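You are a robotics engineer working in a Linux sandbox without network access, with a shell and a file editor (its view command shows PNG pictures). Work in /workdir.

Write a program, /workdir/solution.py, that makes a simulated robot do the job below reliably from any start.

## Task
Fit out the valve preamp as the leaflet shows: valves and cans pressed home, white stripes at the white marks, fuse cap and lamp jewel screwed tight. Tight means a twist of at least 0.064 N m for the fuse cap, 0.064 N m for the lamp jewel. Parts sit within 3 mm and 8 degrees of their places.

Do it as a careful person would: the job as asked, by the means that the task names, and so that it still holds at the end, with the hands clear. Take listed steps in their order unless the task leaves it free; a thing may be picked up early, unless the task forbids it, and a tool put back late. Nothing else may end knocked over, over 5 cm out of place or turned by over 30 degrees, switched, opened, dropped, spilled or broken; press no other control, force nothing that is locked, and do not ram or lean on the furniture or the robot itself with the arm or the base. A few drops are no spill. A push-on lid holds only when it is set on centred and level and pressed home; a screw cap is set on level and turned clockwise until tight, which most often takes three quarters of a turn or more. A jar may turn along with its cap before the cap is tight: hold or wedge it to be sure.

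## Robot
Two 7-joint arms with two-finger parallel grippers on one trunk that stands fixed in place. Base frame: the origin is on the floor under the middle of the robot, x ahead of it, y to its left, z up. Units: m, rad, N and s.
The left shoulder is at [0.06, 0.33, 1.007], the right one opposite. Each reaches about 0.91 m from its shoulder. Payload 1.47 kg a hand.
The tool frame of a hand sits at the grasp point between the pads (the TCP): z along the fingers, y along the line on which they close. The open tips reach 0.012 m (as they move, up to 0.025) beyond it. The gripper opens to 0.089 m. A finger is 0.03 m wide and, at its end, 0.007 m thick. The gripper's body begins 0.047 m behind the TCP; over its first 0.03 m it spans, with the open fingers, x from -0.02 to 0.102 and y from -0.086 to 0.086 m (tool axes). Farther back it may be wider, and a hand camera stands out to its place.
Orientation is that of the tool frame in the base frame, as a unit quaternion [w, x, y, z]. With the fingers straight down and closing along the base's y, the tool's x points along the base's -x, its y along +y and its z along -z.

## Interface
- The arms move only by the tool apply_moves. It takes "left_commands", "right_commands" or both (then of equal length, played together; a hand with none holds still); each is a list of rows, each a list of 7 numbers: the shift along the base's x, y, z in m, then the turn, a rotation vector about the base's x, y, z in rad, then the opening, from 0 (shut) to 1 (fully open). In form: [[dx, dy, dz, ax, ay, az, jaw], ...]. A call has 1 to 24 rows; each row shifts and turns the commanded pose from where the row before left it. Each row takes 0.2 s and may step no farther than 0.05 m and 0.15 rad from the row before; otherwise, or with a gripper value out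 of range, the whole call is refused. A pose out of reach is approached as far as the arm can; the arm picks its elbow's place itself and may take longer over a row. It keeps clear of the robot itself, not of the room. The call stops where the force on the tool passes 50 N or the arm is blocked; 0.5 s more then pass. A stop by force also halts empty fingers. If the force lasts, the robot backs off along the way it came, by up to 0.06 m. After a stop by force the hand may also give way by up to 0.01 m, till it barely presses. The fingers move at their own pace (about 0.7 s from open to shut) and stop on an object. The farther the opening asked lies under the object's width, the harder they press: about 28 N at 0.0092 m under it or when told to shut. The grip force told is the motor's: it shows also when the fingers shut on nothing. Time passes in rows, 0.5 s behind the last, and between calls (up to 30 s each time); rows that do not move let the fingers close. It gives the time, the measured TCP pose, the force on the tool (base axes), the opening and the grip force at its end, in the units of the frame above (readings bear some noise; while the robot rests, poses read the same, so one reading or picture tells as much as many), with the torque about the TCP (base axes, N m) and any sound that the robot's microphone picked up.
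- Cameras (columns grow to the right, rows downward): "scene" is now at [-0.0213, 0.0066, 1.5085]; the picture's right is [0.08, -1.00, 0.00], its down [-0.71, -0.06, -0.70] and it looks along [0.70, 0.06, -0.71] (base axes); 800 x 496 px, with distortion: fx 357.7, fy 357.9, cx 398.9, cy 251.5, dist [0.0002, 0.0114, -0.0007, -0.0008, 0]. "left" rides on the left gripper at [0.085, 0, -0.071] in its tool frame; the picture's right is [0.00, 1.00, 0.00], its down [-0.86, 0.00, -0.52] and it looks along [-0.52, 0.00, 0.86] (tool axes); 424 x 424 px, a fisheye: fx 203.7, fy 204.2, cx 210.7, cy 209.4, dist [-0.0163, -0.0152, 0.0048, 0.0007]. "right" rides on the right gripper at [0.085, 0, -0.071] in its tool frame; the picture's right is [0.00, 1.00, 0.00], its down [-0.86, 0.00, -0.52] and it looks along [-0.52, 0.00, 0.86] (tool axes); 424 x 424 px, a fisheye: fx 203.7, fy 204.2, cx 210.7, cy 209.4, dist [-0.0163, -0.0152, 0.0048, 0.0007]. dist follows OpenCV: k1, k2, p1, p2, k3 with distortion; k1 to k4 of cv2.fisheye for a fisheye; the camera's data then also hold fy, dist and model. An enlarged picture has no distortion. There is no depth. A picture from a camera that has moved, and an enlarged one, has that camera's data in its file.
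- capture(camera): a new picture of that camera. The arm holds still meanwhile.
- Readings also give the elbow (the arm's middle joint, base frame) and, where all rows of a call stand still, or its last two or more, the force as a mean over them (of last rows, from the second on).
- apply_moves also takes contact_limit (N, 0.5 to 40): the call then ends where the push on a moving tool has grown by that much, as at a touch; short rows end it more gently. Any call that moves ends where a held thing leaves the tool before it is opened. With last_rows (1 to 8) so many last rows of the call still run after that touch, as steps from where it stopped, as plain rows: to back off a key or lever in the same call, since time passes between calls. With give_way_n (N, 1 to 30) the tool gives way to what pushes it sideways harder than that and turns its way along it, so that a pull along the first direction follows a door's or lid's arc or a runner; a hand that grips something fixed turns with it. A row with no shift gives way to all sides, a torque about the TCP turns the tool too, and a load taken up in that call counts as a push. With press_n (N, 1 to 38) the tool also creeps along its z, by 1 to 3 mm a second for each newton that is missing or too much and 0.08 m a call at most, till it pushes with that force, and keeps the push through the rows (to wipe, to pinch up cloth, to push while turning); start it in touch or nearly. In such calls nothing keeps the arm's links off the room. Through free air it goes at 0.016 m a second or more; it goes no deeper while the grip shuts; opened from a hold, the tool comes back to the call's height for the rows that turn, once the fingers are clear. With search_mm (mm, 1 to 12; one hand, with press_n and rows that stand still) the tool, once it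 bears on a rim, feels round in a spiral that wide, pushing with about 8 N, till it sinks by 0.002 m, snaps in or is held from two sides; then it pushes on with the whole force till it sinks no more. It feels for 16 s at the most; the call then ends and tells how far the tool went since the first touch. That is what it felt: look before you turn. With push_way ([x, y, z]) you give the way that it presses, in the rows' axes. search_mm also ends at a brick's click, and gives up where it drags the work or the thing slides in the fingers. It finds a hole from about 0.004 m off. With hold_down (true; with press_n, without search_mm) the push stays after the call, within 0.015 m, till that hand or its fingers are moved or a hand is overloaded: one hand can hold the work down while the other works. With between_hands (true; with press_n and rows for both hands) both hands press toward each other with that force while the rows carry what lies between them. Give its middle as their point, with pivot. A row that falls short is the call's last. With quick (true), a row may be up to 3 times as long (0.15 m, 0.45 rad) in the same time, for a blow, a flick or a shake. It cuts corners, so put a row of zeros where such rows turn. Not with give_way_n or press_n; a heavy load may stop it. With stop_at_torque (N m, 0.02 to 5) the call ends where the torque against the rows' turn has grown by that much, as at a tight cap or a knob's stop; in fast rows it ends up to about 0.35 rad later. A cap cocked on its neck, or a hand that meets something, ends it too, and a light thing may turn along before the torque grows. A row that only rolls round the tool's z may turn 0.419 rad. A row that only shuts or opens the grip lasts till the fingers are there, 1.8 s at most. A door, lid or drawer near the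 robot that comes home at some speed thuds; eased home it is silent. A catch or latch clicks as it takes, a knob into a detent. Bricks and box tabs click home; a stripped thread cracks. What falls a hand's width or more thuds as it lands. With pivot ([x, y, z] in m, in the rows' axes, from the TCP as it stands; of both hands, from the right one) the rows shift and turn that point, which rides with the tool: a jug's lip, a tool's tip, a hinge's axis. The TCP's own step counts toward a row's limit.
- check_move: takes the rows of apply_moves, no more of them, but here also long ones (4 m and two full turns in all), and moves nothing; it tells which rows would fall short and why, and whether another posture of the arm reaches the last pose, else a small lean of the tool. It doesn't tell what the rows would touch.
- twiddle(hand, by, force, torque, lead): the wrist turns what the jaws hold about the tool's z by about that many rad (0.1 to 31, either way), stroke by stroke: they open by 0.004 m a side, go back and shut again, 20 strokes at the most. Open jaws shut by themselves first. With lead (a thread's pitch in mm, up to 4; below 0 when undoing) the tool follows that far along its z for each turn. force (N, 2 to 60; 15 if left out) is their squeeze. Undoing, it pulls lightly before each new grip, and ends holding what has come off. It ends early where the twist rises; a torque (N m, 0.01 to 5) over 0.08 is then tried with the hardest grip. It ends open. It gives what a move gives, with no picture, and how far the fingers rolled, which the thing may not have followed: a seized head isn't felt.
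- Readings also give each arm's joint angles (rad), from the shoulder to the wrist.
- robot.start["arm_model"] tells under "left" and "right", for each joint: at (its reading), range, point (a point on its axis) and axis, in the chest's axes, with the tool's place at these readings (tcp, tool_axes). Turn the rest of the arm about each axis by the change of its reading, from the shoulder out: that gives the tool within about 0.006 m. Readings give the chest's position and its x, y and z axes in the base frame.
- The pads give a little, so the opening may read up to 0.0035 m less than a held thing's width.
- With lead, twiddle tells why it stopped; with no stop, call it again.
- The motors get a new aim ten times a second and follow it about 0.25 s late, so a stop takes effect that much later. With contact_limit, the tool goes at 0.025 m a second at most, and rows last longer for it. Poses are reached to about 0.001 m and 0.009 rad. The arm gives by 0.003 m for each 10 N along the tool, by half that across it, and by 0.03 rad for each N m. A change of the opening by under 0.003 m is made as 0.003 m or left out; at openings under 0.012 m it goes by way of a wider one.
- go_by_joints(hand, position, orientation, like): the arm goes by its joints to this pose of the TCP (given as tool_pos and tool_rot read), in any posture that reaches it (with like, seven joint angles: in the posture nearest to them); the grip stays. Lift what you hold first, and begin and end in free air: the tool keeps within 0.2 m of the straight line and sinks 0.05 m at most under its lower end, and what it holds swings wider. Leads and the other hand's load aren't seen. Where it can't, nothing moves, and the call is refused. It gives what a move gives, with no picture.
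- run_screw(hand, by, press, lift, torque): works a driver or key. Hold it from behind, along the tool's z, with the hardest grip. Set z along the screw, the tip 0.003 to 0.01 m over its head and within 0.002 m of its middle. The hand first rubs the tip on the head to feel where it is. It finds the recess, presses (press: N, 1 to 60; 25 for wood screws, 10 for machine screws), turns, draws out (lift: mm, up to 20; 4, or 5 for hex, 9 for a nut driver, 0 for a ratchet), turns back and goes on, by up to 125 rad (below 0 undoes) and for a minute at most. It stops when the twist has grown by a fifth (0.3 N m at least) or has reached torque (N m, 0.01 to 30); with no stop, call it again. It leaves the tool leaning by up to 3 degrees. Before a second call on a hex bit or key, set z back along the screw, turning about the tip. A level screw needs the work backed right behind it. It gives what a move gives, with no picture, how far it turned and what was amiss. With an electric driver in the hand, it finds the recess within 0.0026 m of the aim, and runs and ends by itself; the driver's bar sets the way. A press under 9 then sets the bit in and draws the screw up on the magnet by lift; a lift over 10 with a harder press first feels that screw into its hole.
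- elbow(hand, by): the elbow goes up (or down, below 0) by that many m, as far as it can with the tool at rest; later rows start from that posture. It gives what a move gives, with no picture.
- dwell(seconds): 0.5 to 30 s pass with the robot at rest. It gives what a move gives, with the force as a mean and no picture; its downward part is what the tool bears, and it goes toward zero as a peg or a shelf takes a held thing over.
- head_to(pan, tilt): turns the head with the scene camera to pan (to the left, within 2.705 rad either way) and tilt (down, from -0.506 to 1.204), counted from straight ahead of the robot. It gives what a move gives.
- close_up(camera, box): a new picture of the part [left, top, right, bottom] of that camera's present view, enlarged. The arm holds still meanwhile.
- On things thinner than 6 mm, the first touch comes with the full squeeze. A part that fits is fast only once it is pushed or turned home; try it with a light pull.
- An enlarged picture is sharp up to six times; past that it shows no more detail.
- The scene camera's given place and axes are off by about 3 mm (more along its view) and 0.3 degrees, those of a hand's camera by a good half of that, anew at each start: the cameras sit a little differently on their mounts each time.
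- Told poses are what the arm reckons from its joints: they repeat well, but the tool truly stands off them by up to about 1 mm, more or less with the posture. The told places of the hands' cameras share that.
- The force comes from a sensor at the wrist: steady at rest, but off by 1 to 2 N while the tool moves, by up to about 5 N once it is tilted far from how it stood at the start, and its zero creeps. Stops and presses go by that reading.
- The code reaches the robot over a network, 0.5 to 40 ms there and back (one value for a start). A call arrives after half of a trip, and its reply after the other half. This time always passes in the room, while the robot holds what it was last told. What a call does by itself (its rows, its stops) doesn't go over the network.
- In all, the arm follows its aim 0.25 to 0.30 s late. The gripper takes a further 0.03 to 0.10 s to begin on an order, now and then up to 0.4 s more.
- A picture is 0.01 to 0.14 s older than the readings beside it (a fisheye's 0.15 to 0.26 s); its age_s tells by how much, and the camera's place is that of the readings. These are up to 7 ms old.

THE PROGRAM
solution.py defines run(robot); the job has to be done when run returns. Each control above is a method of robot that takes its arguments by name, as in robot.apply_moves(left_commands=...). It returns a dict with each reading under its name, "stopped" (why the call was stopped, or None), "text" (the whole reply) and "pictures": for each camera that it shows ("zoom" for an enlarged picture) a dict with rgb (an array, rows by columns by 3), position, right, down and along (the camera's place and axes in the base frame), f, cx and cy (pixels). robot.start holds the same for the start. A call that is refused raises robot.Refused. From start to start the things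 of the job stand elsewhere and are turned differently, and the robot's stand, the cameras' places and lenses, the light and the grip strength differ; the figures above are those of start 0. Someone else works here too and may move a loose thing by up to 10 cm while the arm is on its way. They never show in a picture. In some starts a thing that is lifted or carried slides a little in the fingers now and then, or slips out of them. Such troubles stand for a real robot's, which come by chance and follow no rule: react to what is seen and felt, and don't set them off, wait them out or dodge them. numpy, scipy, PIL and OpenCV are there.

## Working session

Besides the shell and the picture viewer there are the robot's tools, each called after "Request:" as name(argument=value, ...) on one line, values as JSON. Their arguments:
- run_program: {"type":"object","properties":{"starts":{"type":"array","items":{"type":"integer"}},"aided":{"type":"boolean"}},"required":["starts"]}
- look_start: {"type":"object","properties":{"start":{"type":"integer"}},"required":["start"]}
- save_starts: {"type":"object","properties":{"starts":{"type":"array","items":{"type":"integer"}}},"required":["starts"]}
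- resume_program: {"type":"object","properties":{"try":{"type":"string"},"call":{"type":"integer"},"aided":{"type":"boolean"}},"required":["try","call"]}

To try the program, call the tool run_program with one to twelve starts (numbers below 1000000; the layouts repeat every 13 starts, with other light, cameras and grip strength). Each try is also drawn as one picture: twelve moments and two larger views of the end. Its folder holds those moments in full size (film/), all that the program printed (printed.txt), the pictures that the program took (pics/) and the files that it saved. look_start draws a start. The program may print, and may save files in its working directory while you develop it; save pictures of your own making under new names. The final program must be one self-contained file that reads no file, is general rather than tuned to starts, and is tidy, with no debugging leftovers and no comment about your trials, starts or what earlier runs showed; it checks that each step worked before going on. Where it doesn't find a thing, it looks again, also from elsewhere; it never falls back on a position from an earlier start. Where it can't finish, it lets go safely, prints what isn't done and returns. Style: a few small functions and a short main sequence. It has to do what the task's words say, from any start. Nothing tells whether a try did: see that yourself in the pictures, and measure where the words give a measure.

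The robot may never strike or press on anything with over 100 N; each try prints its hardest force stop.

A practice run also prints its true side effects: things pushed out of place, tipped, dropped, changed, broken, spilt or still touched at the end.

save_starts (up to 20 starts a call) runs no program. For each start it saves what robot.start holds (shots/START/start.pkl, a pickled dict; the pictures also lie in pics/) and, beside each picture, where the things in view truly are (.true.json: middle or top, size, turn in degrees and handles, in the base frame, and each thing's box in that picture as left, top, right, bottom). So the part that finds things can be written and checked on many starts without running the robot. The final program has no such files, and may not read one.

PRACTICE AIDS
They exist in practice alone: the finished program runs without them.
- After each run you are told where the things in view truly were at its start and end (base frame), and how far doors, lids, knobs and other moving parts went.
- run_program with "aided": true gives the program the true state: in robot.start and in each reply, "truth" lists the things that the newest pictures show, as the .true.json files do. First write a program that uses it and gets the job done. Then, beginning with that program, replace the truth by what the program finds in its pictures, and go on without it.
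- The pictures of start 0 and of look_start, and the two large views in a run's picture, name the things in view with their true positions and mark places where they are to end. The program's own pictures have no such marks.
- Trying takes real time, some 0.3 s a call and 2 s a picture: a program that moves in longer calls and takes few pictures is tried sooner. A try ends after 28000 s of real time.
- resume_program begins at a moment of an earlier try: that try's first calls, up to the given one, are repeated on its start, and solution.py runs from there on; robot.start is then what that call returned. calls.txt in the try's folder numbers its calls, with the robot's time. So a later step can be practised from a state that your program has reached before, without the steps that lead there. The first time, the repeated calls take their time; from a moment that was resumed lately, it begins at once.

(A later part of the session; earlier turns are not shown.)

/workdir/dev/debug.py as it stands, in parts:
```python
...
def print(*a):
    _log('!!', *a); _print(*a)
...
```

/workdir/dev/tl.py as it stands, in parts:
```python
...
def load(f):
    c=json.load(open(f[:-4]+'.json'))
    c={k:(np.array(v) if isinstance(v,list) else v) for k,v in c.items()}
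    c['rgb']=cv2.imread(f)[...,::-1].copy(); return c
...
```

View /workdir/tmp/v062.png

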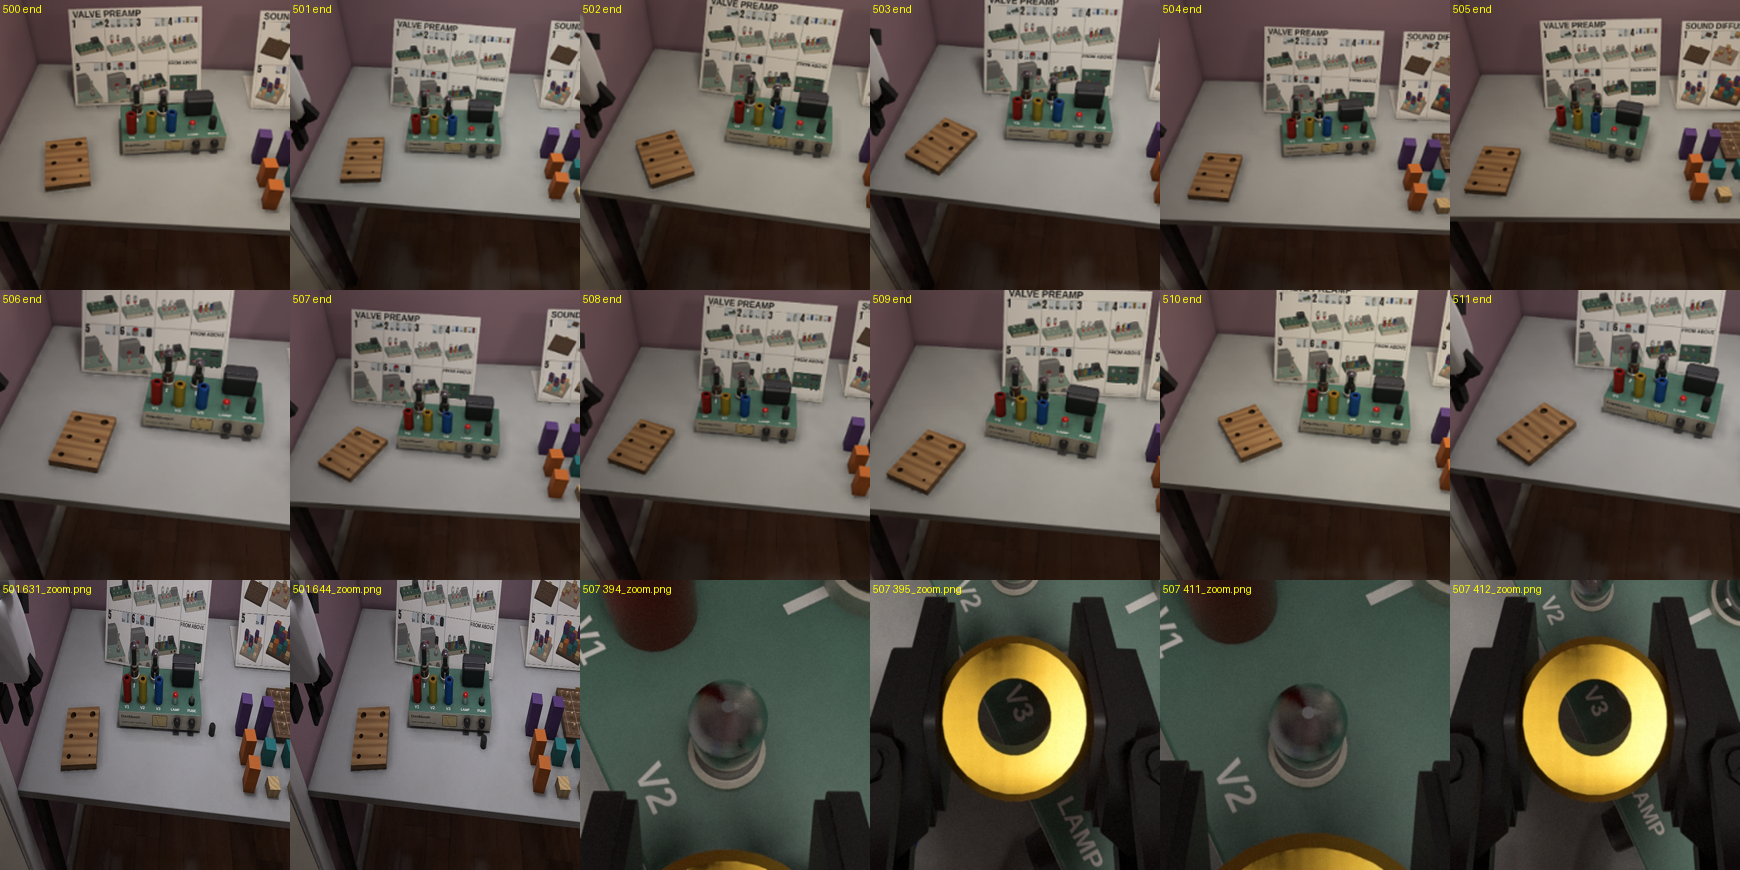

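Request:
run_program(starts=[7012,18233,29461,40587,51706,62840,73971,85097,96214,107339,218455,329578], aided=false)

```text
start 7012: the program ran to its end; ended at 1111 s after 750 calls; force stops 0; side effects: none; picture: runs/063_start7012/film.png
truly, at the start (base frame, m): valve preamp middle [0.78, -0.035, 0.797], turned -90.0 degrees; output valve middle [0.674, 0.341, 0.799], turned -14.0 degrees; rectifier valve middle [0.699, 0.274, 0.789], turned -119.0 degrees; small valve middle [0.638, 0.251, 0.782], turned -69.0 degrees; small valve middle [0.612, 0.318, 0.782], turned -69.0 degrees; small valve middle [0.556, 0.296, 0.782], turned -69.0 degrees; shield can middle [0.613, -0.169, 0.772], turned -98.0 degrees; shield can middle [0.649, -0.225, 0.772], turned -105.0 degrees; shield can middle [0.583, -0.045, 0.772], turned -125.0 degrees; fuse cap middle [0.542, -0.146, 0.753], turned -112.0 degrees; lamp jewel middle [0.599, -0.234, 0.752], turned -121.0 degrees; door lever middle [0.339, 0.522, 1.021], turned to -0.0 degrees (shut 0.0, open 40.0); valve holder middle [0.629, 0.286, 0.75], turned -69.0 degrees; tall block middle [0.57, -0.282, 0.78], turned -94.0 degrees; tall block middle [0.643, -0.282, 0.78], turned -87.0 degrees
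truly, at the end (base frame, m): valve preamp middle [0.779, -0.035, 0.797], turned -90.0 degrees; output valve middle [0.819, 0.066, 0.851], turned -92.0 degrees; rectifier valve middle [0.82, -0.013, 0.84], turned -90.0 degrees; small valve middle [0.745, -0.029, 0.827], turned -75.0 degrees; small valve middle [0.745, 0.085, 0.827], turned -88.0 degrees; small valve middle [0.745, 0.028, 0.827], turned -89.0 degrees; shield can middle [0.745, 0.085, 0.828], turned -63.0 degrees; shield can middle [0.745, 0.028, 0.828], turned -2.0 degrees; shield can middle [0.745, -0.029, 0.828], turned -135.0 degrees; fuse cap middle [0.746, -0.15, 0.82], turned -128.0 degrees; lamp jewel middle [0.746, -0.09, 0.812], turned -32.0 degrees; door lever middle [0.339, 0.522, 1.021], turned to -0.0 degrees (shut 0.0, open 40.0); door middle [0.05, 0.522, 0.999], turned to 0.0 degrees (shut 0.0, open 100.0); tall block middle [0.57, -0.282, 0.78], turned -94.0 degrees; short block middle [0.563, -0.356, 0.755], turned -86.0 degrees; short block middle [0.563, -0.428, 0.755], turned -91.0 degrees
truly, parts that move: door lever turns from 0 (shut) to 40 (open) degrees: -0 at the start, -0 to -0 on the way, -0 at the end; door turns from 0 (shut) to 100 (open) degrees: 0 at the start, 0 to 0 on the way, 0 at the end
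lamp jewel: it is not where it should be
Done.

start 18233: the program ran to its end; ended at 1051 s after 698 calls; force stops 0; side effects: none; picture: runs/063_start18233/film.png
truly, at the start (base frame, m): valve preamp middle [0.779, 0.023, 0.797], turned -88.0 degrees; output valve middle [0.708, 0.346, 0.799], turned -28.0 degrees; rectifier valve middle [0.717, 0.275, 0.789], turned -133.0 degrees; small valve middle [0.652, 0.266, 0.782], turned -83.0 degrees; small valve middle [0.642, 0.337, 0.782], turned -83.0 degrees; small valve middle [0.583, 0.329, 0.782], turned -83.0 degrees; shield can middle [0.561, -0.065, 0.772], turned -111.0 degrees; shield can middle [0.527, -0.15, 0.772], turned -90.0 degrees; shield can middle [0.588, -0.007, 0.772], turned -51.0 degrees; fuse cap middle [0.711, -0.172, 0.753], turned -58.0 degrees; lamp jewel middle [0.578, -0.202, 0.752], turned -100.0 degrees; door lever middle [0.339, 0.522, 1.021], turned to -0.0 degrees (shut 0.0, open 40.0); valve holder middle [0.651, 0.302, 0.75], turned -83.0 degrees; tall block middle [0.57, -0.282, 0.78], turned -94.0 degrees
truly, at the end (base frame, m): valve preamp middle [0.779, 0.023, 0.797], turned -89.0 degrees; output valve middle [0.817, 0.124, 0.85], turned -89.0 degrees; rectifier valve middle [0.819, 0.046, 0.84], turned -88.0 degrees; small valve middle [0.745, 0.028, 0.827], turned -110.0 degrees; small valve middle [0.742, 0.142, 0.827], turned -103.0 degrees; small valve middle [0.743, 0.085, 0.827], turned -102.0 degrees; shield can middle [0.742, 0.142, 0.828], turned -100.0 degrees; shield can middle [0.743, 0.085, 0.828], turned -50.0 degrees; shield can middle [0.745, 0.028, 0.828], turned -60.0 degrees; fuse cap middle [0.748, -0.093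, 0.82], turned -63.0 degrees; lamp jewel middle [0.746, -0.033, 0.812], turned -95.0 degrees; door lever middle [0.339, 0.522, 1.021], turned to -0.0 degrees (shut 0.0, open 40.0); door middle [0.05, 0.522, 0.999], turned to 0.0 degrees (shut 0.0, open 100.0); tall block middle [0.57, -0.282, 0.78], turned -94.0 degrees; short block middle [0.563, -0.356, 0.755], turned -86.0 degrees; short block middle [0.563, -0.428, 0.755], turned -91.0 degrees
truly, parts that move: door lever turns from 0 (shut) to 40 (open) degrees: -0 at the start, -0 to -0 on the way, -0 at the end; door turns from 0 (shut) to 100 (open) degrees: 0 at the start, 0 to 0 on the way, 0 at the end
Done.

start 29461: the program ran to its end; ended at 1077 s after 737 calls; force stops 0; side effects: none; picture: runs/063_start29461/film.png
truly, at the start (base frame, m): valve preamp middle [0.782, -0.044, 0.797], turned -91.0 degrees; output valve middle [0.717, 0.312, 0.799], turned 0.0 degrees; rectifier valve middle [0.758, 0.254, 0.789], turned -105.0 degrees; small valve middle [0.705, 0.215, 0.782], turned -55.0 degrees; small valve middle [0.663, 0.274, 0.782], turned -55.0 degrees; small valve middle [0.614, 0.239, 0.782], turned -55.0 degrees; shield can middle [0.661, -0.159, 0.772], turned -92.0 degrees; shield can middle [0.631, -0.226, 0.772], turned -109.0 degrees; shield can middle [0.626, 0.007, 0.772], turned -89.0 degrees; fuse cap middle [0.661, -0.078, 0.753], turned -56.0 degrees; lamp jewel middle [0.583, -0.162, 0.752], turned -85.0 degrees; tall block middle [0.57, -0.282, 0.78], turned -94.0 degrees; door lever middle [0.339, 0.522, 1.021], turned to -0.0 degrees (shut 0.0, open 40.0); tall block middle [0.643, -0.282, 0.78], turned -87.0 degrees; short block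 middle [0.563, -0.356, 0.755], turned -86.0 degrees; medium block middle [0.646, -0.356, 0.767], turned -94.0 degrees
truly, at the end (base frame, m): valve preamp middle [0.781, -0.044, 0.797], turned -92.0 degrees; output valve middle [0.824, 0.055, 0.85], turned -91.0 degrees; rectifier valve middle [0.823, -0.023, 0.84], turned -90.0 degrees; small valve middle [0.747, -0.037, 0.827], turned -72.0 degrees; small valve middle [0.751, 0.077, 0.827], turned -74.0 degrees; small valve middle [0.749, 0.02, 0.827], turned -69.0 degrees; shield can middle [0.751, 0.077, 0.828], turned -39.0 degrees; shield can middle [0.749, 0.02, 0.828], turned 12.0 degrees; shield can middle [0.747, -0.037, 0.828], turned -101.0 degrees; fuse cap middle [0.744, -0.158, 0.82], turned -35.0 degrees; lamp jewel middle [0.746, -0.098, 0.812], turned -95.0 degrees; door lever middle [0.339, 0.522, 1.021], turned to -0.0 degrees (shut 0.0, open 40.0); door middle [0.05, 0.522, 0.999], turned to 0.0 degrees (shut 0.0, open 100.0); tall block middle [0.57, -0.282, 0.78], turned -94.0 degrees; short block middle [0.563, -0.356, 0.755], turned -86.0 degrees; short block middle [0.563, -0.428, 0.755], turned -91.0 degrees
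truly, parts that move: door lever turns from 0 (shut) to 40 (open) degrees: -0 at the start, -0 to -0 on the way, -0 at the end; door turns from 0 (shut) to 100 (open) degrees: 0 at the start, 0 to 0 on the way, 0 at the end
red can: it was hemmed in and has been set aside
Done.

start 40587: the program ran to its end; ended at 1134 s after 767 calls; force stops 0; side effects: none; picture: runs/063_start40587/film.png
truly, at the start (base frame, m): valve preamp middle [0.811, 0.031, 0.797], turned -91.0 degrees; output valve middle [0.728, 0.343, 0.799], turned -52.0 degrees; rectifier valve middle [0.707, 0.274, 0.789], turned -157.0 degrees; small valve middle [0.644, 0.293, 0.782], turned -107.0 degrees; small valve middle [0.664, 0.362, 0.782], turned -107.0 degrees; small valve middle [0.607, 0.379, 0.782], turned -107.0 degrees; shield can middle [0.693, -0.159, 0.772], turned -103.0 degrees; shield can middle [0.623, -0.22, 0.772], turned -111.0 degrees; shield can middle [0.648, -0.093, 0.772], turned -101.0 degrees; fuse cap middle [0.693, -0.229, 0.753], turned -115.0 degrees; lamp jewel middle [0.551, -0.168, 0.752], turned -108.0 degrees; door lever middle [0.339, 0.522, 1.021], turned to -0.0 degrees (shut 0.0, open 40.0); tall block middle [0.57, -0.282, 0.78], turned -94.0 degrees; tall block middle [0.643, -0.282, 0.78], turned -87.0 degrees
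truly, at the end (base frame, m): valve preamp middle [0.81, 0.031, 0.797], turned -91.0 degrees; output valve middle [0.852, 0.13, 0.851], turned -92.0 degrees; rectifier valve middle [0.851, 0.052, 0.84], turned -93.0 degrees; small valve middle [0.776, 0.037, 0.827], turned -125.0 degrees; small valve middle [0.778, 0.151, 0.827], turned -134.0 degrees; small valve middle [0.777, 0.094, 0.827], turned -140.0 degrees; shield can middle [0.778, 0.151, 0.828], turned -84.0 degrees; shield can middle [0.777, 0.094, 0.828], turned -2.0 degrees; shield can middle [0.776, 0.037, 0.828], turned -107.0 degrees; fuse cap middle [0.774, -0.084, 0.82], turned -65.0 degrees; lamp jewel middle [0.775, -0.024, 0.812], turned -118.0 degrees; door lever middle [0.339, 0.522, 1.021], turned to -0.0 degrees (shut 0.0, open 40.0); door middle [0.05, 0.522, 0.999], turned to 0.0 degrees (shut 0.0, open 100.0); tall block middle [0.57, -0.282, 0.78], turned -94.0 degrees; short block middle [0.563, -0.356, 0.755], turned -86.0 degrees; short block middle [0.563, -0.428, 0.755], turned -91.0 degrees
truly, parts that move: door lever turns from 0 (shut) to 40 (open) degrees: -0 at the start, -0 to -0 on the way, -0 at the end; door turns from 0 (shut) to 100 (open) degrees: 0 at the start, 0 to 0 on the way, 0 at the end
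Done.

start 51706: the program ran to its end; ended at 1175 s after 783 calls; force stops 0; side effects: none; picture: runs/063_start51706/film.png
truly, at the start (base frame, m): valve preamp middle [0.78, -0.035, 0.797], turned -90.0 degrees; output valve middle [0.674, 0.341, 0.799], turned -14.0 degrees; rectifier valve middle [0.699, 0.274, 0.789], turned -119.0 degrees; small valve middle [0.638, 0.251, 0.782], turned -69.0 degrees; small valve middle [0.612, 0.318, 0.782], turned -69.0 degrees; small valve middle [0.556, 0.296, 0.782], turned -69.0 degrees; shield can middle [0.613, -0.169, 0.772], turned -98.0 degrees; shield can middle [0.649, -0.225, 0.772], turned -105.0 degrees; shield can middle [0.583, -0.045, 0.772], turned -125.0 degrees; fuse cap middle [0.542, -0.146, 0.753], turned -112.0 degrees; lamp jewel middle [0.599, -0.234, 0.752], turned -121.0 degrees; door lever middle [0.339, 0.522, 1.021], turned to -0.0 degrees (shut 0.0, open 40.0); short block middle [0.567, -0.572, 0.755], turned -92.0 degrees; short block middle [0.569, -0.5, 0.755], turned -88.0 degrees; short block middle [0.566, -0.644, 0.755], turned -94.0 degrees; tall block middle [0.567, -0.718, 0.78], turned -92.0 degrees
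truly, at the end (base frame, m): valve preamp middle [0.779, -0.035, 0.797], turned -90.0 degrees; output valve middle [0.819, 0.066, 0.85], turned -90.0 degrees; rectifier valve middle [0.82, -0.012, 0.84], turned -88.0 degrees; small valve middle [0.745, -0.029, 0.827], turned -74.0 degrees; small valve middle [0.745, 0.085, 0.827], turned -87.0 degrees; small valve middle [0.745, 0.028, 0.827], turned -88.0 degrees; shield can middle [0.745, 0.085, 0.828], turned -58.0 degrees; shield can middle [0.745, 0.028, 0.828], turned 3.0 degrees; shield can middle [0.745, -0.029, 0.828], turned -130.0 degrees; fuse cap middle [0.745, -0.15, 0.82], turned -129.0 degrees; lamp jewel middle [0.745, -0.09, 0.812], turned -71.0 degrees; door lever middle [0.339, 0.522, 1.021], turned to -0.0 degrees (shut 0.0, open 40.0); door middle [0.05, 0.522, 0.999], turned to 0.0 degrees (shut 0.0, open 100.0); tall block middle [0.57, -0.282, 0.78], turned -94.0 degrees; short block middle [0.563, -0.356, 0.755], turned -86.0 degrees; short block middle [0.563, -0.428, 0.755], turned -91.0 degrees
truly, parts that move: door lever turns from 0 (shut) to 40 (open) degrees: -0 at the start, -0 to -0 on the way, -0 at the end; door turns from 0 (shut) to 100 (open) degrees: 0 at the start, 0 to 0 on the way, 0 at the end
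Done.

start 62840: the program ran to its end; ended at 973 s after 632 calls; force stops 0; side effects: none; picture: runs/063_start62840/film.png
truly, at the start (base frame, m): valve preamp middle [0.816, -0.01, 0.797], turned -106.0 degrees; output valve middle [0.721, 0.342, 0.799], turned -40.0 degrees; rectifier valve middle [0.716, 0.27, 0.789], turned -145.0 degrees; small valve middle [0.65, 0.275, 0.782], turned -95.0 degrees; small valve middle [0.655, 0.347, 0.782], turned -95.0 degrees; small valve middle [0.596, 0.352, 0.782], turned -95.0 degrees; shield can middle [0.539, -0.059, 0.772], turned -89.0 degrees; shield can middle [0.711, -0.218, 0.772], turned -92.0 degrees; shield can middle [0.646, -0.046, 0.772], turned -77.0 degrees; fuse cap middle [0.661, -0.14, 0.753], turned -106.0 degrees; lamp jewel middle [0.565, -0.192, 0.752], turned -92.0 degrees; door lever middle [0.339, 0.522, 1.021], turned to -0.0 degrees (shut 0.0, open 40.0); tall block middle [0.57, -0.282, 0.78], turned -94.0 degrees; tall block middle [0.643, -0.282, 0.78], turned -87.0 degrees; short block middle [0.563, -0.356, 0.755], turned -86.0 degrees; extra tall block middle [0.727, -0.278, 0.792], turned -94.0 degrees
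truly, at the end (base frame, m): valve preamp middle [0.816, -0.01, 0.797], turned -106.0 degrees; output valve middle [0.882, 0.075, 0.851], turned -106.0 degrees; rectifier valve middle [0.861, 0.0, 0.84], turned -106.0 degrees; small valve middle [0.785, 0.005, 0.827], turned -113.0 degrees; small valve middle [0.816, 0.115, 0.827], turned -128.0 degrees; small valve middle [0.8, 0.06, 0.827], turned -133.0 degrees; shield can middle [0.816, 0.115, 0.828], turned -75.0 degrees; shield can middle [0.8, 0.06, 0.828], turned -3.0 degrees; shield can middle [0.785, 0.005, 0.828], turned -59.0 degrees; fuse cap middle [0.751, -0.111, 0.82], turned -136.0 degrees; lamp jewel middle [0.768, -0.053, 0.812], turned -91.0 degrees; door lever middle [0.339, 0.522, 1.021], turned to -0.0 degrees (shut 0.0, open 40.0); door middle [0.05, 0.522, 0.999], turned to 0.0 degrees (shut 0.0, open 100.0); tall block middle [0.57, -0.282, 0.78], turned -94.0 degrees; short block middle [0.563, -0.356, 0.755], turned -86.0 degrees; short block middle [0.563, -0.428, 0.755], turned -91.0 degrees
truly, parts that move: door lever turns from 0 (shut) to 40 (open) degrees: -0 at the start, -0 to -0 on the way, -0 at the end; door turns from 0 (shut) to 100 (open) degrees: 0 at the start, 0 to 0 on the way, 0 at the end
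Done.

start 73971: the program ran to its end; ended at 1038 s after 688 calls; force stops 0; side effects: none; picture: runs/063_start73971/film.png
truly, at the start (base frame, m): valve preamp middle [0.811, 0.031, 0.797], turned -91.0 degrees; output valve middle [0.728, 0.343, 0.799], turned -52.0 degrees; rectifier valve middle [0.707, 0.274, 0.789], turned -157.0 degrees; small valve middle [0.644, 0.293, 0.782], turned -107.0 degrees; small valve middle [0.664, 0.362, 0.782], turned -107.0 degrees; small valve middle [0.607, 0.379, 0.782], turned -107.0 degrees; shield can middle [0.693, -0.159, 0.772], turned -103.0 degrees; shield can middle [0.623, -0.22, 0.772], turned -111.0 degrees; shield can middle [0.648, -0.093, 0.772], turned -101.0 degrees; fuse cap middle [0.693, -0.229, 0.753], turned -115.0 degrees; lamp jewel middle [0.551, -0.168, 0.752], turned -108.0 degrees; door lever middle [0.339, 0.522, 1.021], turned to -0.0 degrees (shut 0.0, open 40.0); valve holder middle [0.658, 0.326, 0.75], turned -107.0 degrees; tall block middle [0.57, -0.282, 0.78], turned -94.0 degrees
truly, at the end (base frame, m): valve preamp middle [0.81, 0.031, 0.797], turned -91.0 degrees; output valve middle [0.852, 0.13, 0.851], turned -92.0 degrees; rectifier valve middle [0.851, 0.052, 0.84], turned -91.0 degrees; small valve middle [0.776, 0.038, 0.827], turned -125.0 degrees; small valve middle [0.778, 0.152, 0.827], turned -132.0 degrees; small valve middle [0.777, 0.095, 0.827], turned -140.0 degrees; shield can middle [0.778, 0.152, 0.828], turned -84.0 degrees; shield can middle [0.777, 0.095, 0.828], turned -13.0 degrees; shield can middle [0.776, 0.038, 0.828], turned -106.0 degrees; fuse cap middle [0.774, -0.083, 0.82], turned -65.0 degrees; lamp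 jewel middle [0.775, -0.023, 0.812], turned -118.0 degrees; door lever middle [0.339, 0.522, 1.021], turned to -0.0 degrees (shut 0.0, open 40.0); door middle [0.05, 0.522, 0.999], turned to 0.0 degrees (shut 0.0, open 100.0); tall block middle [0.57, -0.282, 0.78], turned -94.0 degrees; short block middle [0.563, -0.356, 0.755], turned -86.0 degrees; short block middle [0.563, -0.428, 0.755], turned -91.0 degrees
truly, parts that move: door lever turns from 0 (shut) to 40 (open) degrees: -0 at the start, -0 to -0 on the way, -0 at the end; door turns from 0 (shut) to 100 (open) degrees: 0 at the start, 0 to 0 on the way, 0 at the end
Done.

start 85097: the program ran to its end; ended at 1096 s after 742 calls; force stops 0; side effects: none; picture: runs/063_start85097/film.png
truly, at the start (base frame, m): valve preamp middle [0.817, -0.034, 0.797], turned -91.0 degrees; output valve middle [0.735, 0.286, 0.799], turned -40.0 degrees; rectifier valve middle [0.73, 0.215, 0.789], turned -145.0 degrees; small valve middle [0.664, 0.22, 0.782], turned -95.0 degrees; small valve middle [0.67, 0.292, 0.782], turned -95.0 degrees; small valve middle [0.61, 0.296, 0.782], turned -95.0 degrees; shield can middle [0.653, -0.134, 0.772], turned -94.0 degrees; shield can middle [0.612, -0.215, 0.772], turned -77.0 degrees; shield can middle [0.649, -0.035, 0.772], turned -103.0 degrees; fuse cap middle [0.551, -0.111, 0.753], turned -115.0 degrees; lamp jewel middle [0.698, -0.158, 0.752], turned -78.0 degrees; door lever middle [0.339, 0.522, 1.021], turned to -0.0 degrees (shut 0.0, open 40.0); tall block middle [0.57, -0.282, 0.78], turned -94.0 degrees; tall block middle [0.643, -0.282, 0.78], turned -87.0 degrees; short block middle [0.563, -0.356, 0.755], turned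 -86.0 degrees; medium block middle [0.646, -0.356, 0.767], turned -94.0 degrees
truly, at the end (base frame, m): valve preamp middle [0.817, -0.034, 0.797], turned -91.0 degrees; output valve middle [0.859, 0.065, 0.851], turned -91.0 degrees; rectifier valve middle [0.858, -0.013, 0.84], turned -92.0 degrees; small valve middle [0.783, -0.028, 0.827], turned -116.0 degrees; small valve middle [0.786, 0.086, 0.827], turned -115.0 degrees; small valve middle [0.785, 0.029, 0.827], turned -115.0 degrees; shield can middle [0.786, 0.086, 0.828], turned -78.0 degrees; shield can middle [0.784, 0.029, 0.828], turned 21.0 degrees; shield can middle [0.783, -0.028, 0.828], turned -108.0 degrees; fuse cap middle [0.78, -0.148, 0.82], turned -135.0 degrees; lamp jewel middle [0.781, -0.089, 0.812], turned -79.0 degrees; door lever middle [0.339, 0.522, 1.021], turned to -0.0 degrees (shut 0.0, open 40.0); door middle [0.05, 0.522, 0.999], turned to 0.0 degrees (shut 0.0, open 100.0); tall block middle [0.57, -0.282, 0.78], turned -94.0 degrees; short block middle [0.563, -0.356, 0.755], turned -86.0 degrees; short block middle [0.563, -0.428, 0.755], turned -91.0 degrees
truly, parts that move: door lever turns from 0 (shut) to 40 (open) degrees: -0 at the start, -0 to -0 on the way, -0 at the end; door turns from 0 (shut) to 100 (open) degrees: 0 at the start, 0 to 0 on the way, 0 at the end
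Done.

start 96214: the program ran to its end; ended at 1138 s after 767 calls; force stops 0; side effects: none; picture: runs/063_start96214/film.png
truly, at the start (base frame, m): valve preamp middle [0.811, 0.031, 0.797], turned -91.0 degrees; output valve middle [0.728, 0.343, 0.799], turned -52.0 degrees; rectifier valve middle [0.707, 0.274, 0.789], turned -157.0 degrees; small valve middle [0.644, 0.293, 0.782], turned -107.0 degrees; small valve middle [0.664, 0.362, 0.782], turned -107.0 degrees; small valve middle [0.607, 0.379, 0.782], turned -107.0 degrees; shield can middle [0.693, -0.159, 0.772], turned -103.0 degrees; shield can middle [0.623, -0.22, 0.772], turned -111.0 degrees; shield can middle [0.648, -0.093, 0.772], turned -101.0 degrees; fuse cap middle [0.693, -0.229, 0.753], turned -115.0 degrees; lamp jewel middle [0.551, -0.168, 0.752], turned -108.0 degrees; door lever middle [0.339, 0.522, 1.021], turned to -0.0 degrees (shut 0.0, open 40.0); tall block middle [0.57, -0.282, 0.78], turned -94.0 degrees; tall block middle [0.643, -0.282, 0.78], turned -87.0 degrees; short block middle [0.563, -0.356, 0.755], turned -86.0 degrees; door middle [0.05, 0.522, 0.999], turned to 0.0 degrees (shut 0.0, open 100.0)
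truly, at the end (base frame, m): valve preamp middle [0.81, 0.031, 0.797], turned -91.0 degrees; output valve middle [0.852, 0.13, 0.85], turned -90.0 degrees; rectifier valve middle [0.851, 0.052, 0.84], turned -92.0 degrees; small valve middle [0.776, 0.037, 0.827], turned -125.0 degrees; small valve middle [0.778, 0.151, 0.827], turned -129.0 degrees; small valve middle [0.777, 0.094, 0.827], turned -140.0 degrees; shield can middle [0.778, 0.151, 0.828], turned -74.0 degrees; shield can middle [0.777, 0.094, 0.828], turned -12.0 degrees; shield can middle [0.776, 0.037, 0.828], turned -111.0 degrees; fuse cap middle [0.774, -0.084, 0.82], turned -72.0 degrees; lamp jewel middle [0.775, -0.024, 0.812], turned -118.0 degrees; door lever middle [0.339, 0.522, 1.021], turned to -0.0 degrees (shut 0.0, open 40.0); door middle [0.05, 0.522, 0.999], turned to 0.0 degrees (shut 0.0, open 100.0); tall block middle [0.57, -0.282, 0.78], turned -94.0 degrees; short block middle [0.563, -0.356, 0.755], turned -86.0 degrees; short block middle [0.563, -0.428, 0.755], turned -91.0 degrees
truly, parts that move: door lever turns from 0 (shut) to 40 (open) degrees: -0 at the start, -0 to -0 on the way, -0 at the end; door turns from 0 (shut) to 100 (open) degrees: 0 at the start, 0 to 0 on the way, 0 at the end
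fuse cap: it has slid in the fingers
fuse cap: it has been put back
Done.

start 107339: the program ran to its end; ended at 1008 s after 671 calls; force stops 0; side effects: none; picture: runs/063_start107339/film.png
truly, at the start (base frame, m): valve preamp middle [0.816, -0.01, 0.797], turned -106.0 degrees; output valve middle [0.721, 0.342, 0.799], turned -40.0 degrees; rectifier valve middle [0.716, 0.27, 0.789], turned -145.0 degrees; small valve middle [0.65, 0.275, 0.782], turned -95.0 degrees; small valve middle [0.655, 0.347, 0.782], turned -95.0 degrees; small valve middle [0.596, 0.352, 0.782], turned -95.0 degrees; shield can middle [0.539, -0.059, 0.772], turned -89.0 degrees; shield can middle [0.711, -0.218, 0.772], turned -92.0 degrees; shield can middle [0.646, -0.046, 0.772], turned -77.0 degrees; fuse cap middle [0.661, -0.14, 0.753], turned -106.0 degrees; lamp jewel middle [0.565, -0.192, 0.752], turned -92.0 degrees; door lever middle [0.339, 0.522, 1.021], turned to -0.0 degrees (shut 0.0, open 40.0); tall block middle [0.57, -0.282, 0.78], turned -94.0 degrees; valve holder middle [0.657, 0.311, 0.75], turned -95.0 degrees; tall block middle [0.643, -0.282, 0.78], turned -87.0 degrees; door middle [0.05, 0.522, 0.999], turned to 0.0 degrees (shut 0.0, open 100.0)
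truly, at the end (base frame, m): valve preamp middle [0.816, -0.01, 0.797], turned -106.0 degrees; output valve middle [0.882, 0.075, 0.85], turned -106.0 degrees; rectifier valve middle [0.861, 0.0, 0.84], turned -106.0 degrees; small valve middle [0.785, 0.006, 0.827], turned -114.0 degrees; small valve middle [0.816, 0.115, 0.827], turned -128.0 degrees; small valve middle [0.8, 0.06, 0.827], turned -133.0 degrees; shield can middle [0.816, 0.115, 0.828], turned -75.0 degrees; shield can middle [0.8, 0.06, 0.828], turned -3.0 degrees; shield can middle [0.785, 0.006, 0.828], turned -54.0 degrees; fuse cap middle [0.751, -0.111, 0.82], turned -136.0 degrees; lamp jewel middle [0.768, -0.053, 0.812], turned -96.0 degrees; door lever middle [0.339, 0.522, 1.021], turned to -0.0 degrees (shut 0.0, open 40.0); door middle [0.05, 0.522, 0.999], turned to 0.0 degrees (shut 0.0, open 100.0); tall block middle [0.57, -0.282, 0.78], turned -94.0 degrees; short block middle [0.563, -0.356, 0.755], turned -86.0 degrees; short block middle [0.563, -0.428, 0.755], turned -91.0 degrees
truly, parts that move: door lever turns from 0 (shut) to 40 (open) degrees: -0 at the start, -0 to -0 on the way, -0 at the end; door turns from 0 (shut) to 100 (open) degrees: 0 at the start, 0 to 0 on the way, 0 at the end
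Done.

start 218455: the program ran to its end; ended at 1194 s after 798 calls; force stops 0; side effects: none; picture: runs/063_start218455/film.png
truly, at the start (base frame, m): valve preamp middle [0.782, -0.044, 0.797], turned -91.0 degrees; output valve middle [0.717, 0.312, 0.799], turned 0.0 degrees; rectifier valve middle [0.758, 0.254, 0.789], turned -105.0 degrees; small valve middle [0.705, 0.215, 0.782], turned -55.0 degrees; small valve middle [0.663, 0.274, 0.782], turned -55.0 degrees; small valve middle [0.614, 0.239, 0.782], turned -55.0 degrees; shield can middle [0.661, -0.159, 0.772], turned -92.0 degrees; shield can middle [0.631, -0.226, 0.772], turned -109.0 degrees; shield can middle [0.626, 0.007, 0.772], turned -89.0 degrees; fuse cap middle [0.661, -0.078, 0.753], turned -56.0 degrees; lamp jewel middle [0.583, -0.162, 0.752], turned -85.0 degrees; door lever middle [0.339, 0.522, 1.021], turned to -0.0 degrees (shut 0.0, open 40.0); tall block middle [0.57, -0.282, 0.78], turned -94.0 degrees; tall block middle [0.643, -0.282, 0.78], turned -87.0 degrees; door middle [0.05, 0.522, 0.999], turned to 0.0 degrees (shut 0.0, open 100.0)
truly, at the end (base frame, m): valve preamp middle [0.782, -0.044, 0.797], turned -91.0 degrees; output valve middle [0.825, 0.055, 0.85], turned -91.0 degrees; rectifier valve middle [0.823, -0.023, 0.84], turned -89.0 degrees; small valve middle [0.748, -0.037, 0.827], turned -67.0 degrees; small valve middle [0.751, 0.077, 0.827], turned -73.0 degrees; small valve middle [0.749, 0.02, 0.827], turned -70.0 degrees; shield can middle [0.751, 0.077, 0.828], turned -32.0 degrees; shield can middle [0.749, 0.02, 0.828], turned 8.0 degrees; shield can middle [0.748, -0.037, 0.828], turned -106.0 degrees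; fuse cap middle [0.745, -0.158, 0.82], turned -39.0 degrees; lamp jewel middle [0.746, -0.098, 0.812], turned -94.0 degrees; door lever middle [0.339, 0.522, 1.021], turned to -0.0 degrees (shut 0.0, open 40.0); door middle [0.05, 0.522, 0.999], turned to 0.0 degrees (shut 0.0, open 100.0); tall block middle [0.57, -0.282, 0.78], turned -94.0 degrees; short block middle [0.563, -0.356, 0.755], turned -86.0 degrees; short block middle [0.563, -0.428, 0.755], turned -91.0 degrees
truly, parts that move: door lever turns from 0 (shut) to 40 (open) degrees: -0 at the start, -0 to -0 on the way, -0 at the end; door turns from 0 (shut) to 100 (open) degrees: 0 at the start, 0 to 0 on the way, 0 at the end
red can: it was hemmed in and has been set aside
Done.

start 329578: the program ran to its end; ended at 1032 s after 704 calls; force stops 0; side effects: none; picture: runs/063_start329578/film.png
truly, at the start (base frame, m): valve preamp middle [0.809, 0.005, 0.797], turned -100.0 degrees; output valve middle [0.72, 0.312, 0.799], turned -55.0 degrees; rectifier valve middle [0.695, 0.245, 0.789], turned -160.0 degrees; small valve middle [0.633, 0.268, 0.782], turned -110.0 degrees; small valve middle [0.658, 0.335, 0.782], turned -110.0 degrees; small valve middle [0.602, 0.356, 0.782], turned -110.0 degrees; shield can middle [0.755, -0.194, 0.772], turned -66.0 degrees; shield can middle [0.651, -0.143, 0.772], turned -80.0 degrees; shield can middle [0.589, -0.072, 0.772], turned -85.0 degrees; fuse cap middle [0.656, 0.021, 0.753], turned -80.0 degrees; lamp jewel middle [0.583, -0.221, 0.752], turned -108.0 degrees; door lever middle [0.339, 0.522, 1.021], turned to -0.0 degrees (shut 0.0, open 40.0); tall block middle [0.57, -0.282, 0.78], turned -93.0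 degrees; door middle [0.05, 0.522, 0.999], turned to 0.0 degrees (shut 0.0, open 100.0); valve holder middle [0.649, 0.3, 0.75], turned -110.0 degrees; tall block middle [0.643, -0.282, 0.78], turned -87.0 degrees
truly, at the end (base frame, m): valve preamp middle [0.808, 0.005, 0.797], turned -100.0 degrees; output valve middle [0.865, 0.097, 0.851], turned -101.0 degrees; rectifier valve middle [0.853, 0.02, 0.84], turned -100.0 degrees; small valve middle [0.776, 0.017, 0.827], turned -127.0 degrees; small valve middle [0.795, 0.13, 0.827], turned -143.0 degrees; small valve middle [0.786, 0.073, 0.827], turned -143.0 degrees; shield can middle [0.796, 0.129, 0.828], turned -10.0 degrees; shield can middle [0.786, 0.073, 0.828], turned -58.0 degrees; shield can middle [0.776, 0.017, 0.828], turned -95.0 degrees; fuse cap middle [0.755, -0.102, 0.82], turned -112.0 degrees; lamp jewel middle [0.765, -0.043, 0.812], turned -77.0 degrees; door lever middle [0.339, 0.522, 1.021], turned to -0.0 degrees (shut 0.0, open 40.0); door middle [0.05, 0.522, 0.999], turned to 0.0 degrees (shut 0.0, open 100.0); tall block middle [0.57, -0.282, 0.78], turned -93.0 degrees; short block middle [0.563, -0.356, 0.755], turned -86.0 degrees; short block middle [0.563, -0.428, 0.755], turned -91.0 degrees
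truly, parts that move: door lever turns from 0 (shut) to 40 (open) degrees: -0 at the start, -0 to -0 on the way, -0 at the end; door turns from 0 (shut) to 100 (open) degrees: 0 at the start, 0 to 0 on the way, 0 at the end
Done.
```

```bash
cd /workdir && md5sum solution.py tmp/final_062.py && ls -d runs/063_start* && ls runs/063_start7012 runs/063_start7012/film runs/063_start7012/pics | head -120
```

```text
d0406c8f6dc24140a5726fdb1f096e1d  solution.py
d0406c8f6dc24140a5726fdb1f096e1d  tmp/final_062.py
runs/063_start107339
runs/063_start18233
runs/063_start218455
runs/063_start29461
runs/063_start329578
runs/063_start40587
runs/063_start51706
runs/063_start62840
runs/063_start7012
runs/063_start73971
runs/063_start85097
runs/063_start96214
runs/063_start7012:
calls.txt
film
film.png
pics
printed.txt
solution.py

runs/063_start7012/film:
00_0s.png
01_38s.png
02_84s.png
03_121s.png
04_170s.png
05_267s.png
06_372s.png
07_572s.png
08_671s.png
09_787s.png
10_968s.png
11_1111s.png

runs/063_start7012/pics:
000_left.json
000_left.png
000_right.json
000_right.png
000_scene.json
000_scene.png
009_zoom.json
009_zoom.png
014_zoom.json
014_zoom.png
017_zoom.json
017_zoom.png
030_zoom.json
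030_zoom.png
040_zoom.json
040_zoom.png
054_zoom.json
054_zoom.png
062_zoom.json
062_zoom.png
077_zoom.json
077_zoom.png
081_zoom.json
081_zoom.png
086_zoom.json
086_zoom.png
098_zoom.json
098_zoom.png
099_zoom.json
099_zoom.png
129_zoom.json
129_zoom.png
136_zoom.json
136_zoom.png
141_zoom.json
141_zoom.png
147_zoom.json
147_zoom.png
155_zoom.json
155_zoom.png
169_zoom.json
169_zoom.png
176_zoom.json
176_zoom.png
190_zoom.json
190_zoom.png
198_zoom.json
198_zoom.png
211_zoom.json
211_zoom.png
218_zoom.json
218_zoom.png
222_zoom.json
222_zoom.png
230_zoom.json
230_zoom.png
231_zoom.json
231_zoom.png
255_zoom.json
255_zoom.png
263_zoom.json
263_zoom.png
266_zoom.json
266_zoom.png
273_zoom.json
273_zoom.png
277_zoom.json
277_zoom.png
283_zoom.json
283_zoom.png
284_zoom.json
284_zoom.png
306_zoom.json
306_zoom.png
312_zoom.json
312_zoom.png
316_zoom.json
316_zoom.png
324_zoom.json
324_zoom.png
325_zoom.json
325_zoom.png
346_zoom.json
346_zoom.png
352_zoom.json
352_zoom.png
356_zoom.json
356_zoom.png
363_zoom.json
363_zoom.png
364_zoom.json
364_zoom.png
385_zoom.json
385_zoom.png
392_zoom.json
392_zoom.png
396_zoom.json
```

```bash
cd /workdir && for d in runs/063_start*; do echo "== $d"; cat $d/printed.txt | head -30; done; wc -l solution.py
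```

```text
== runs/063_start107339
Done.
== runs/063_start18233
Done.
== runs/063_start218455
red can: it was hemmed in and has been set aside
Done.
== runs/063_start29461
red can: it was hemmed in and has been set aside
Done.
== runs/063_start329578
Done.
== runs/063_start40587
Done.
== runs/063_start51706
Done.
== runs/063_start62840
Done.
== runs/063_start7012
lamp jewel: it is not where it should be
Done.
== runs/063_start73971
Done.
== runs/063_start85097
Done.
== runs/063_start96214
fuse cap: it has slid in the fingers
fuse cap: it has been put back
Done.
1167 solution.py
```

```bash
cd /workdir && python3 - <<'E'
from PIL import Image, ImageDraw
import glob
ds=sorted(glob.glob('runs/063_start*'))
ims=[]
for d in ds:
    im=Image.open(d+'/film.png'); 
    ims.append((d,im))
print(ims[0][1].size)
f=sorted(glob.glob(ds[0]+'/film/*.png'))[-1]
print(Image.open(f).size)
E
sed -n 1,80p runs/063_start7012/calls.txt | cut -c1-160
```

```text
(1280, 1000)
(640, 400)
1 2.3 s apply_moves
2 4.2 s go_by_joints
3 6.0 s go_by_joints
4 8.3 s apply_moves
5 10.2 s go_by_joints
6 12.3 s go_by_joints
7 12.3 s close_up
8 16.2 s go_by_joints
9 17.6 s go_by_joints
10 18.6 s dwell
11 18.6 s close_up
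12 21.1 s go_by_joints
13 22.6 s go_by_joints
14 22.6 s close_up
15 26.7 s apply_moves
16 28.1 s go_by_joints
17 29.5 s go_by_joints
18 30.4 s go_by_joints
19 31.4 s go_by_joints
20 32.3 s go_by_joints
21 33.4 s go_by_joints
22 34.2 s go_by_joints
23 35.2 s go_by_joints
24 36.2 s dwell
25 36.2 s close_up
26 37.0 s apply_moves
27 38.3 s go_by_joints
28 39.8 s go_by_joints
29 41.6 s go_by_joints
30 43.3 s go_by_joints
31 44.3 s apply_moves
32 45.3 s dwell
33 45.3 s close_up
34 46.1 s apply_moves
35 49.2 s apply_moves
36 51.1 s apply_moves
37 54.2 s apply_moves
38 56.0 s apply_moves
39 56.9 s apply_moves
40 58.5 s go_by_joints
41 59.9 s go_by_joints
42 61.0 s go_by_joints
43 62.0 s dwell
44 62.0 s close_up
45 63.4 s go_by_joints
46 64.9 s go_by_joints
47 66.0 s go_by_joints
48 67.1 s go_by_joints
49 68.0 s apply_moves
50 69.0 s dwell
51 69.0 s close_up
52 69.8 s apply_moves
53 72.9 s apply_moves
54 74.6 s apply_moves
55 75.7 s apply_moves
56 77.5 s apply_moves
57 78.2 s apply_moves
58 79.5 s go_by_joints
59 80.9 s go_by_joints
60 82.1 s go_by_joints
61 83.2 s go_by_joints
62 84.2 s dwell
63 84.2 s close_up
64 85.7 s go_by_joints
65 86.8 s apply_moves
66 87.8 s dwell
67 87.8 s close_up
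68 88.6 s apply_moves
69 91.7 s apply_moves
70 92.7 s dwell
71 92.7 s close_up
72 94.4 s apply_moves
73 95.3 s apply_moves
74 96.9 s apply_moves
75 97.9 s go_by_joints
76 99.0 s go_by_joints
77 100.2 s go_by_joints
78 101.2 s go_by_joints
79 102.3 s go_by_joints
80 103.3 s dwell
```

View /workdir/runs/063_start7012/film.png

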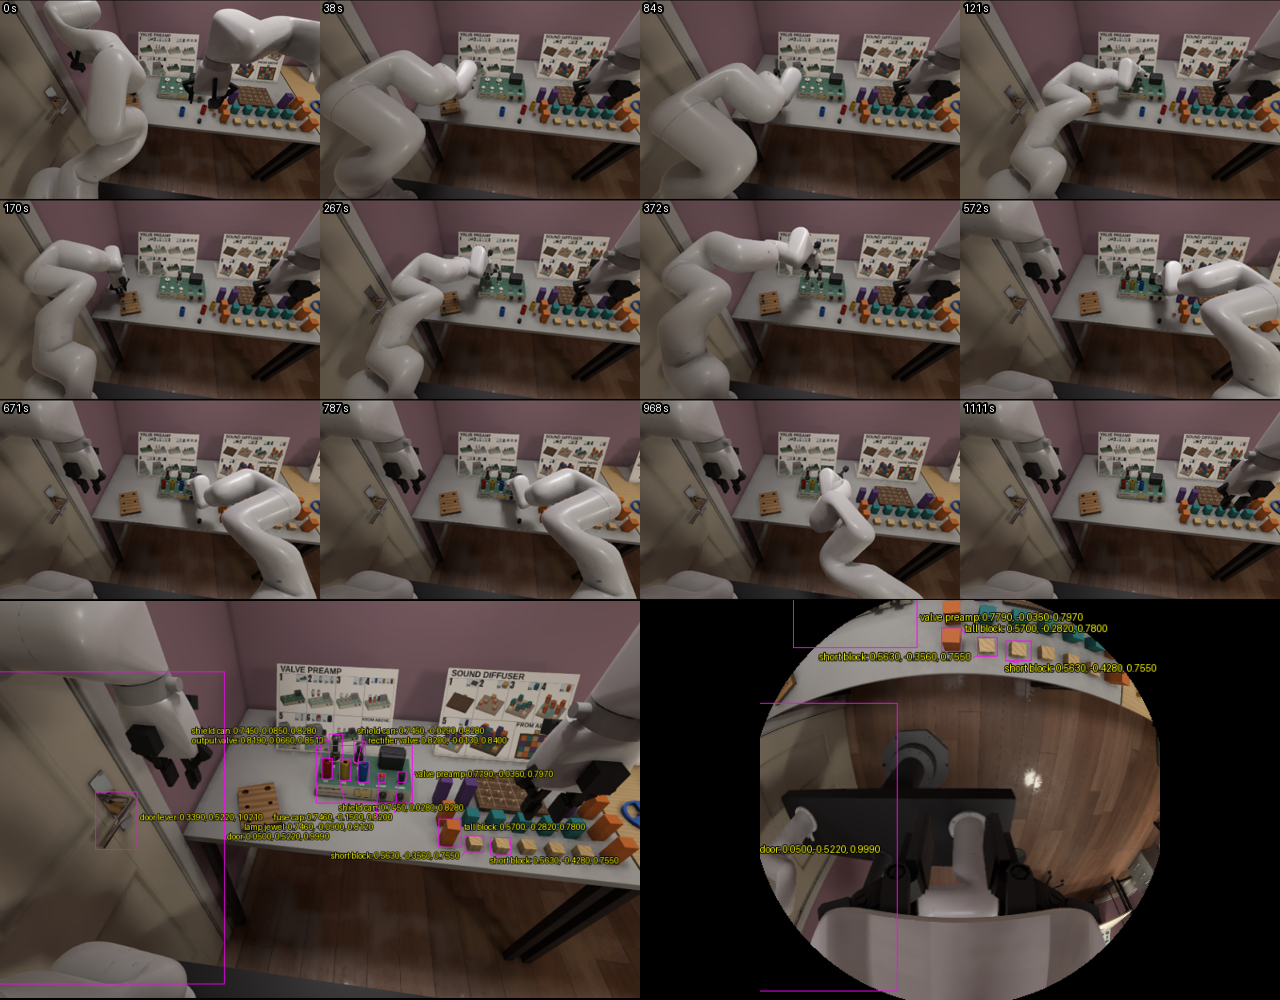

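```bash
cd /workdir && python3 - <<'E'
from PIL import Image, ImageDraw
import glob, json
ds=sorted(glob.glob('runs/063_start*'))
W,H=420,330
M=Image.new('RGB',(W*4,H*3))
for i,d in enumerate(ds):
    f=sorted(glob.glob(d+'/film/*.png'))[-1]
    im=Image.open(f).convert('RGB').crop((190,60,470,280)).resize((W,H),Image.LANCZOS)
    ImageDraw.Draw(im).text((4,4),d.split('start')[1],fill=(255,255,0))
    M.paste(im,((i%4)*W,(i//4)*H))
M.save('tmp/end063.png')
# head-camera close-ups of 7012
out=[]
for j in sorted(glob.glob('runs/063_start7012/pics/*_zoom.json')):
    c=json.load(open(j))
    p=c.get('position') or c.get('pos')
    if p and p[2]>1.4: out.append(j)
print(out)
E
```

```text
['runs/063_start7012/pics/009_zoom.json', 'runs/063_start7012/pics/017_zoom.json', 'runs/063_start7012/pics/129_zoom.json', 'runs/063_start7012/pics/141_zoom.json', 'runs/063_start7012/pics/255_zoom.json', 'runs/063_start7012/pics/266_zoom.json', 'runs/063_start7012/pics/306_zoom.json', 'runs/063_start7012/pics/346_zoom.json', 'runs/063_start7012/pics/385_zoom.json', 'runs/063_start7012/pics/423_zoom.json', 'runs/063_start7012/pics/469_zoom.json', 'runs/063_start7012/pics/509_zoom.json', 'runs/063_start7012/pics/544_zoom.json', 'runs/063_start7012/pics/571_zoom.json', 'runs/063_start7012/pics/727_zoom.json']
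```

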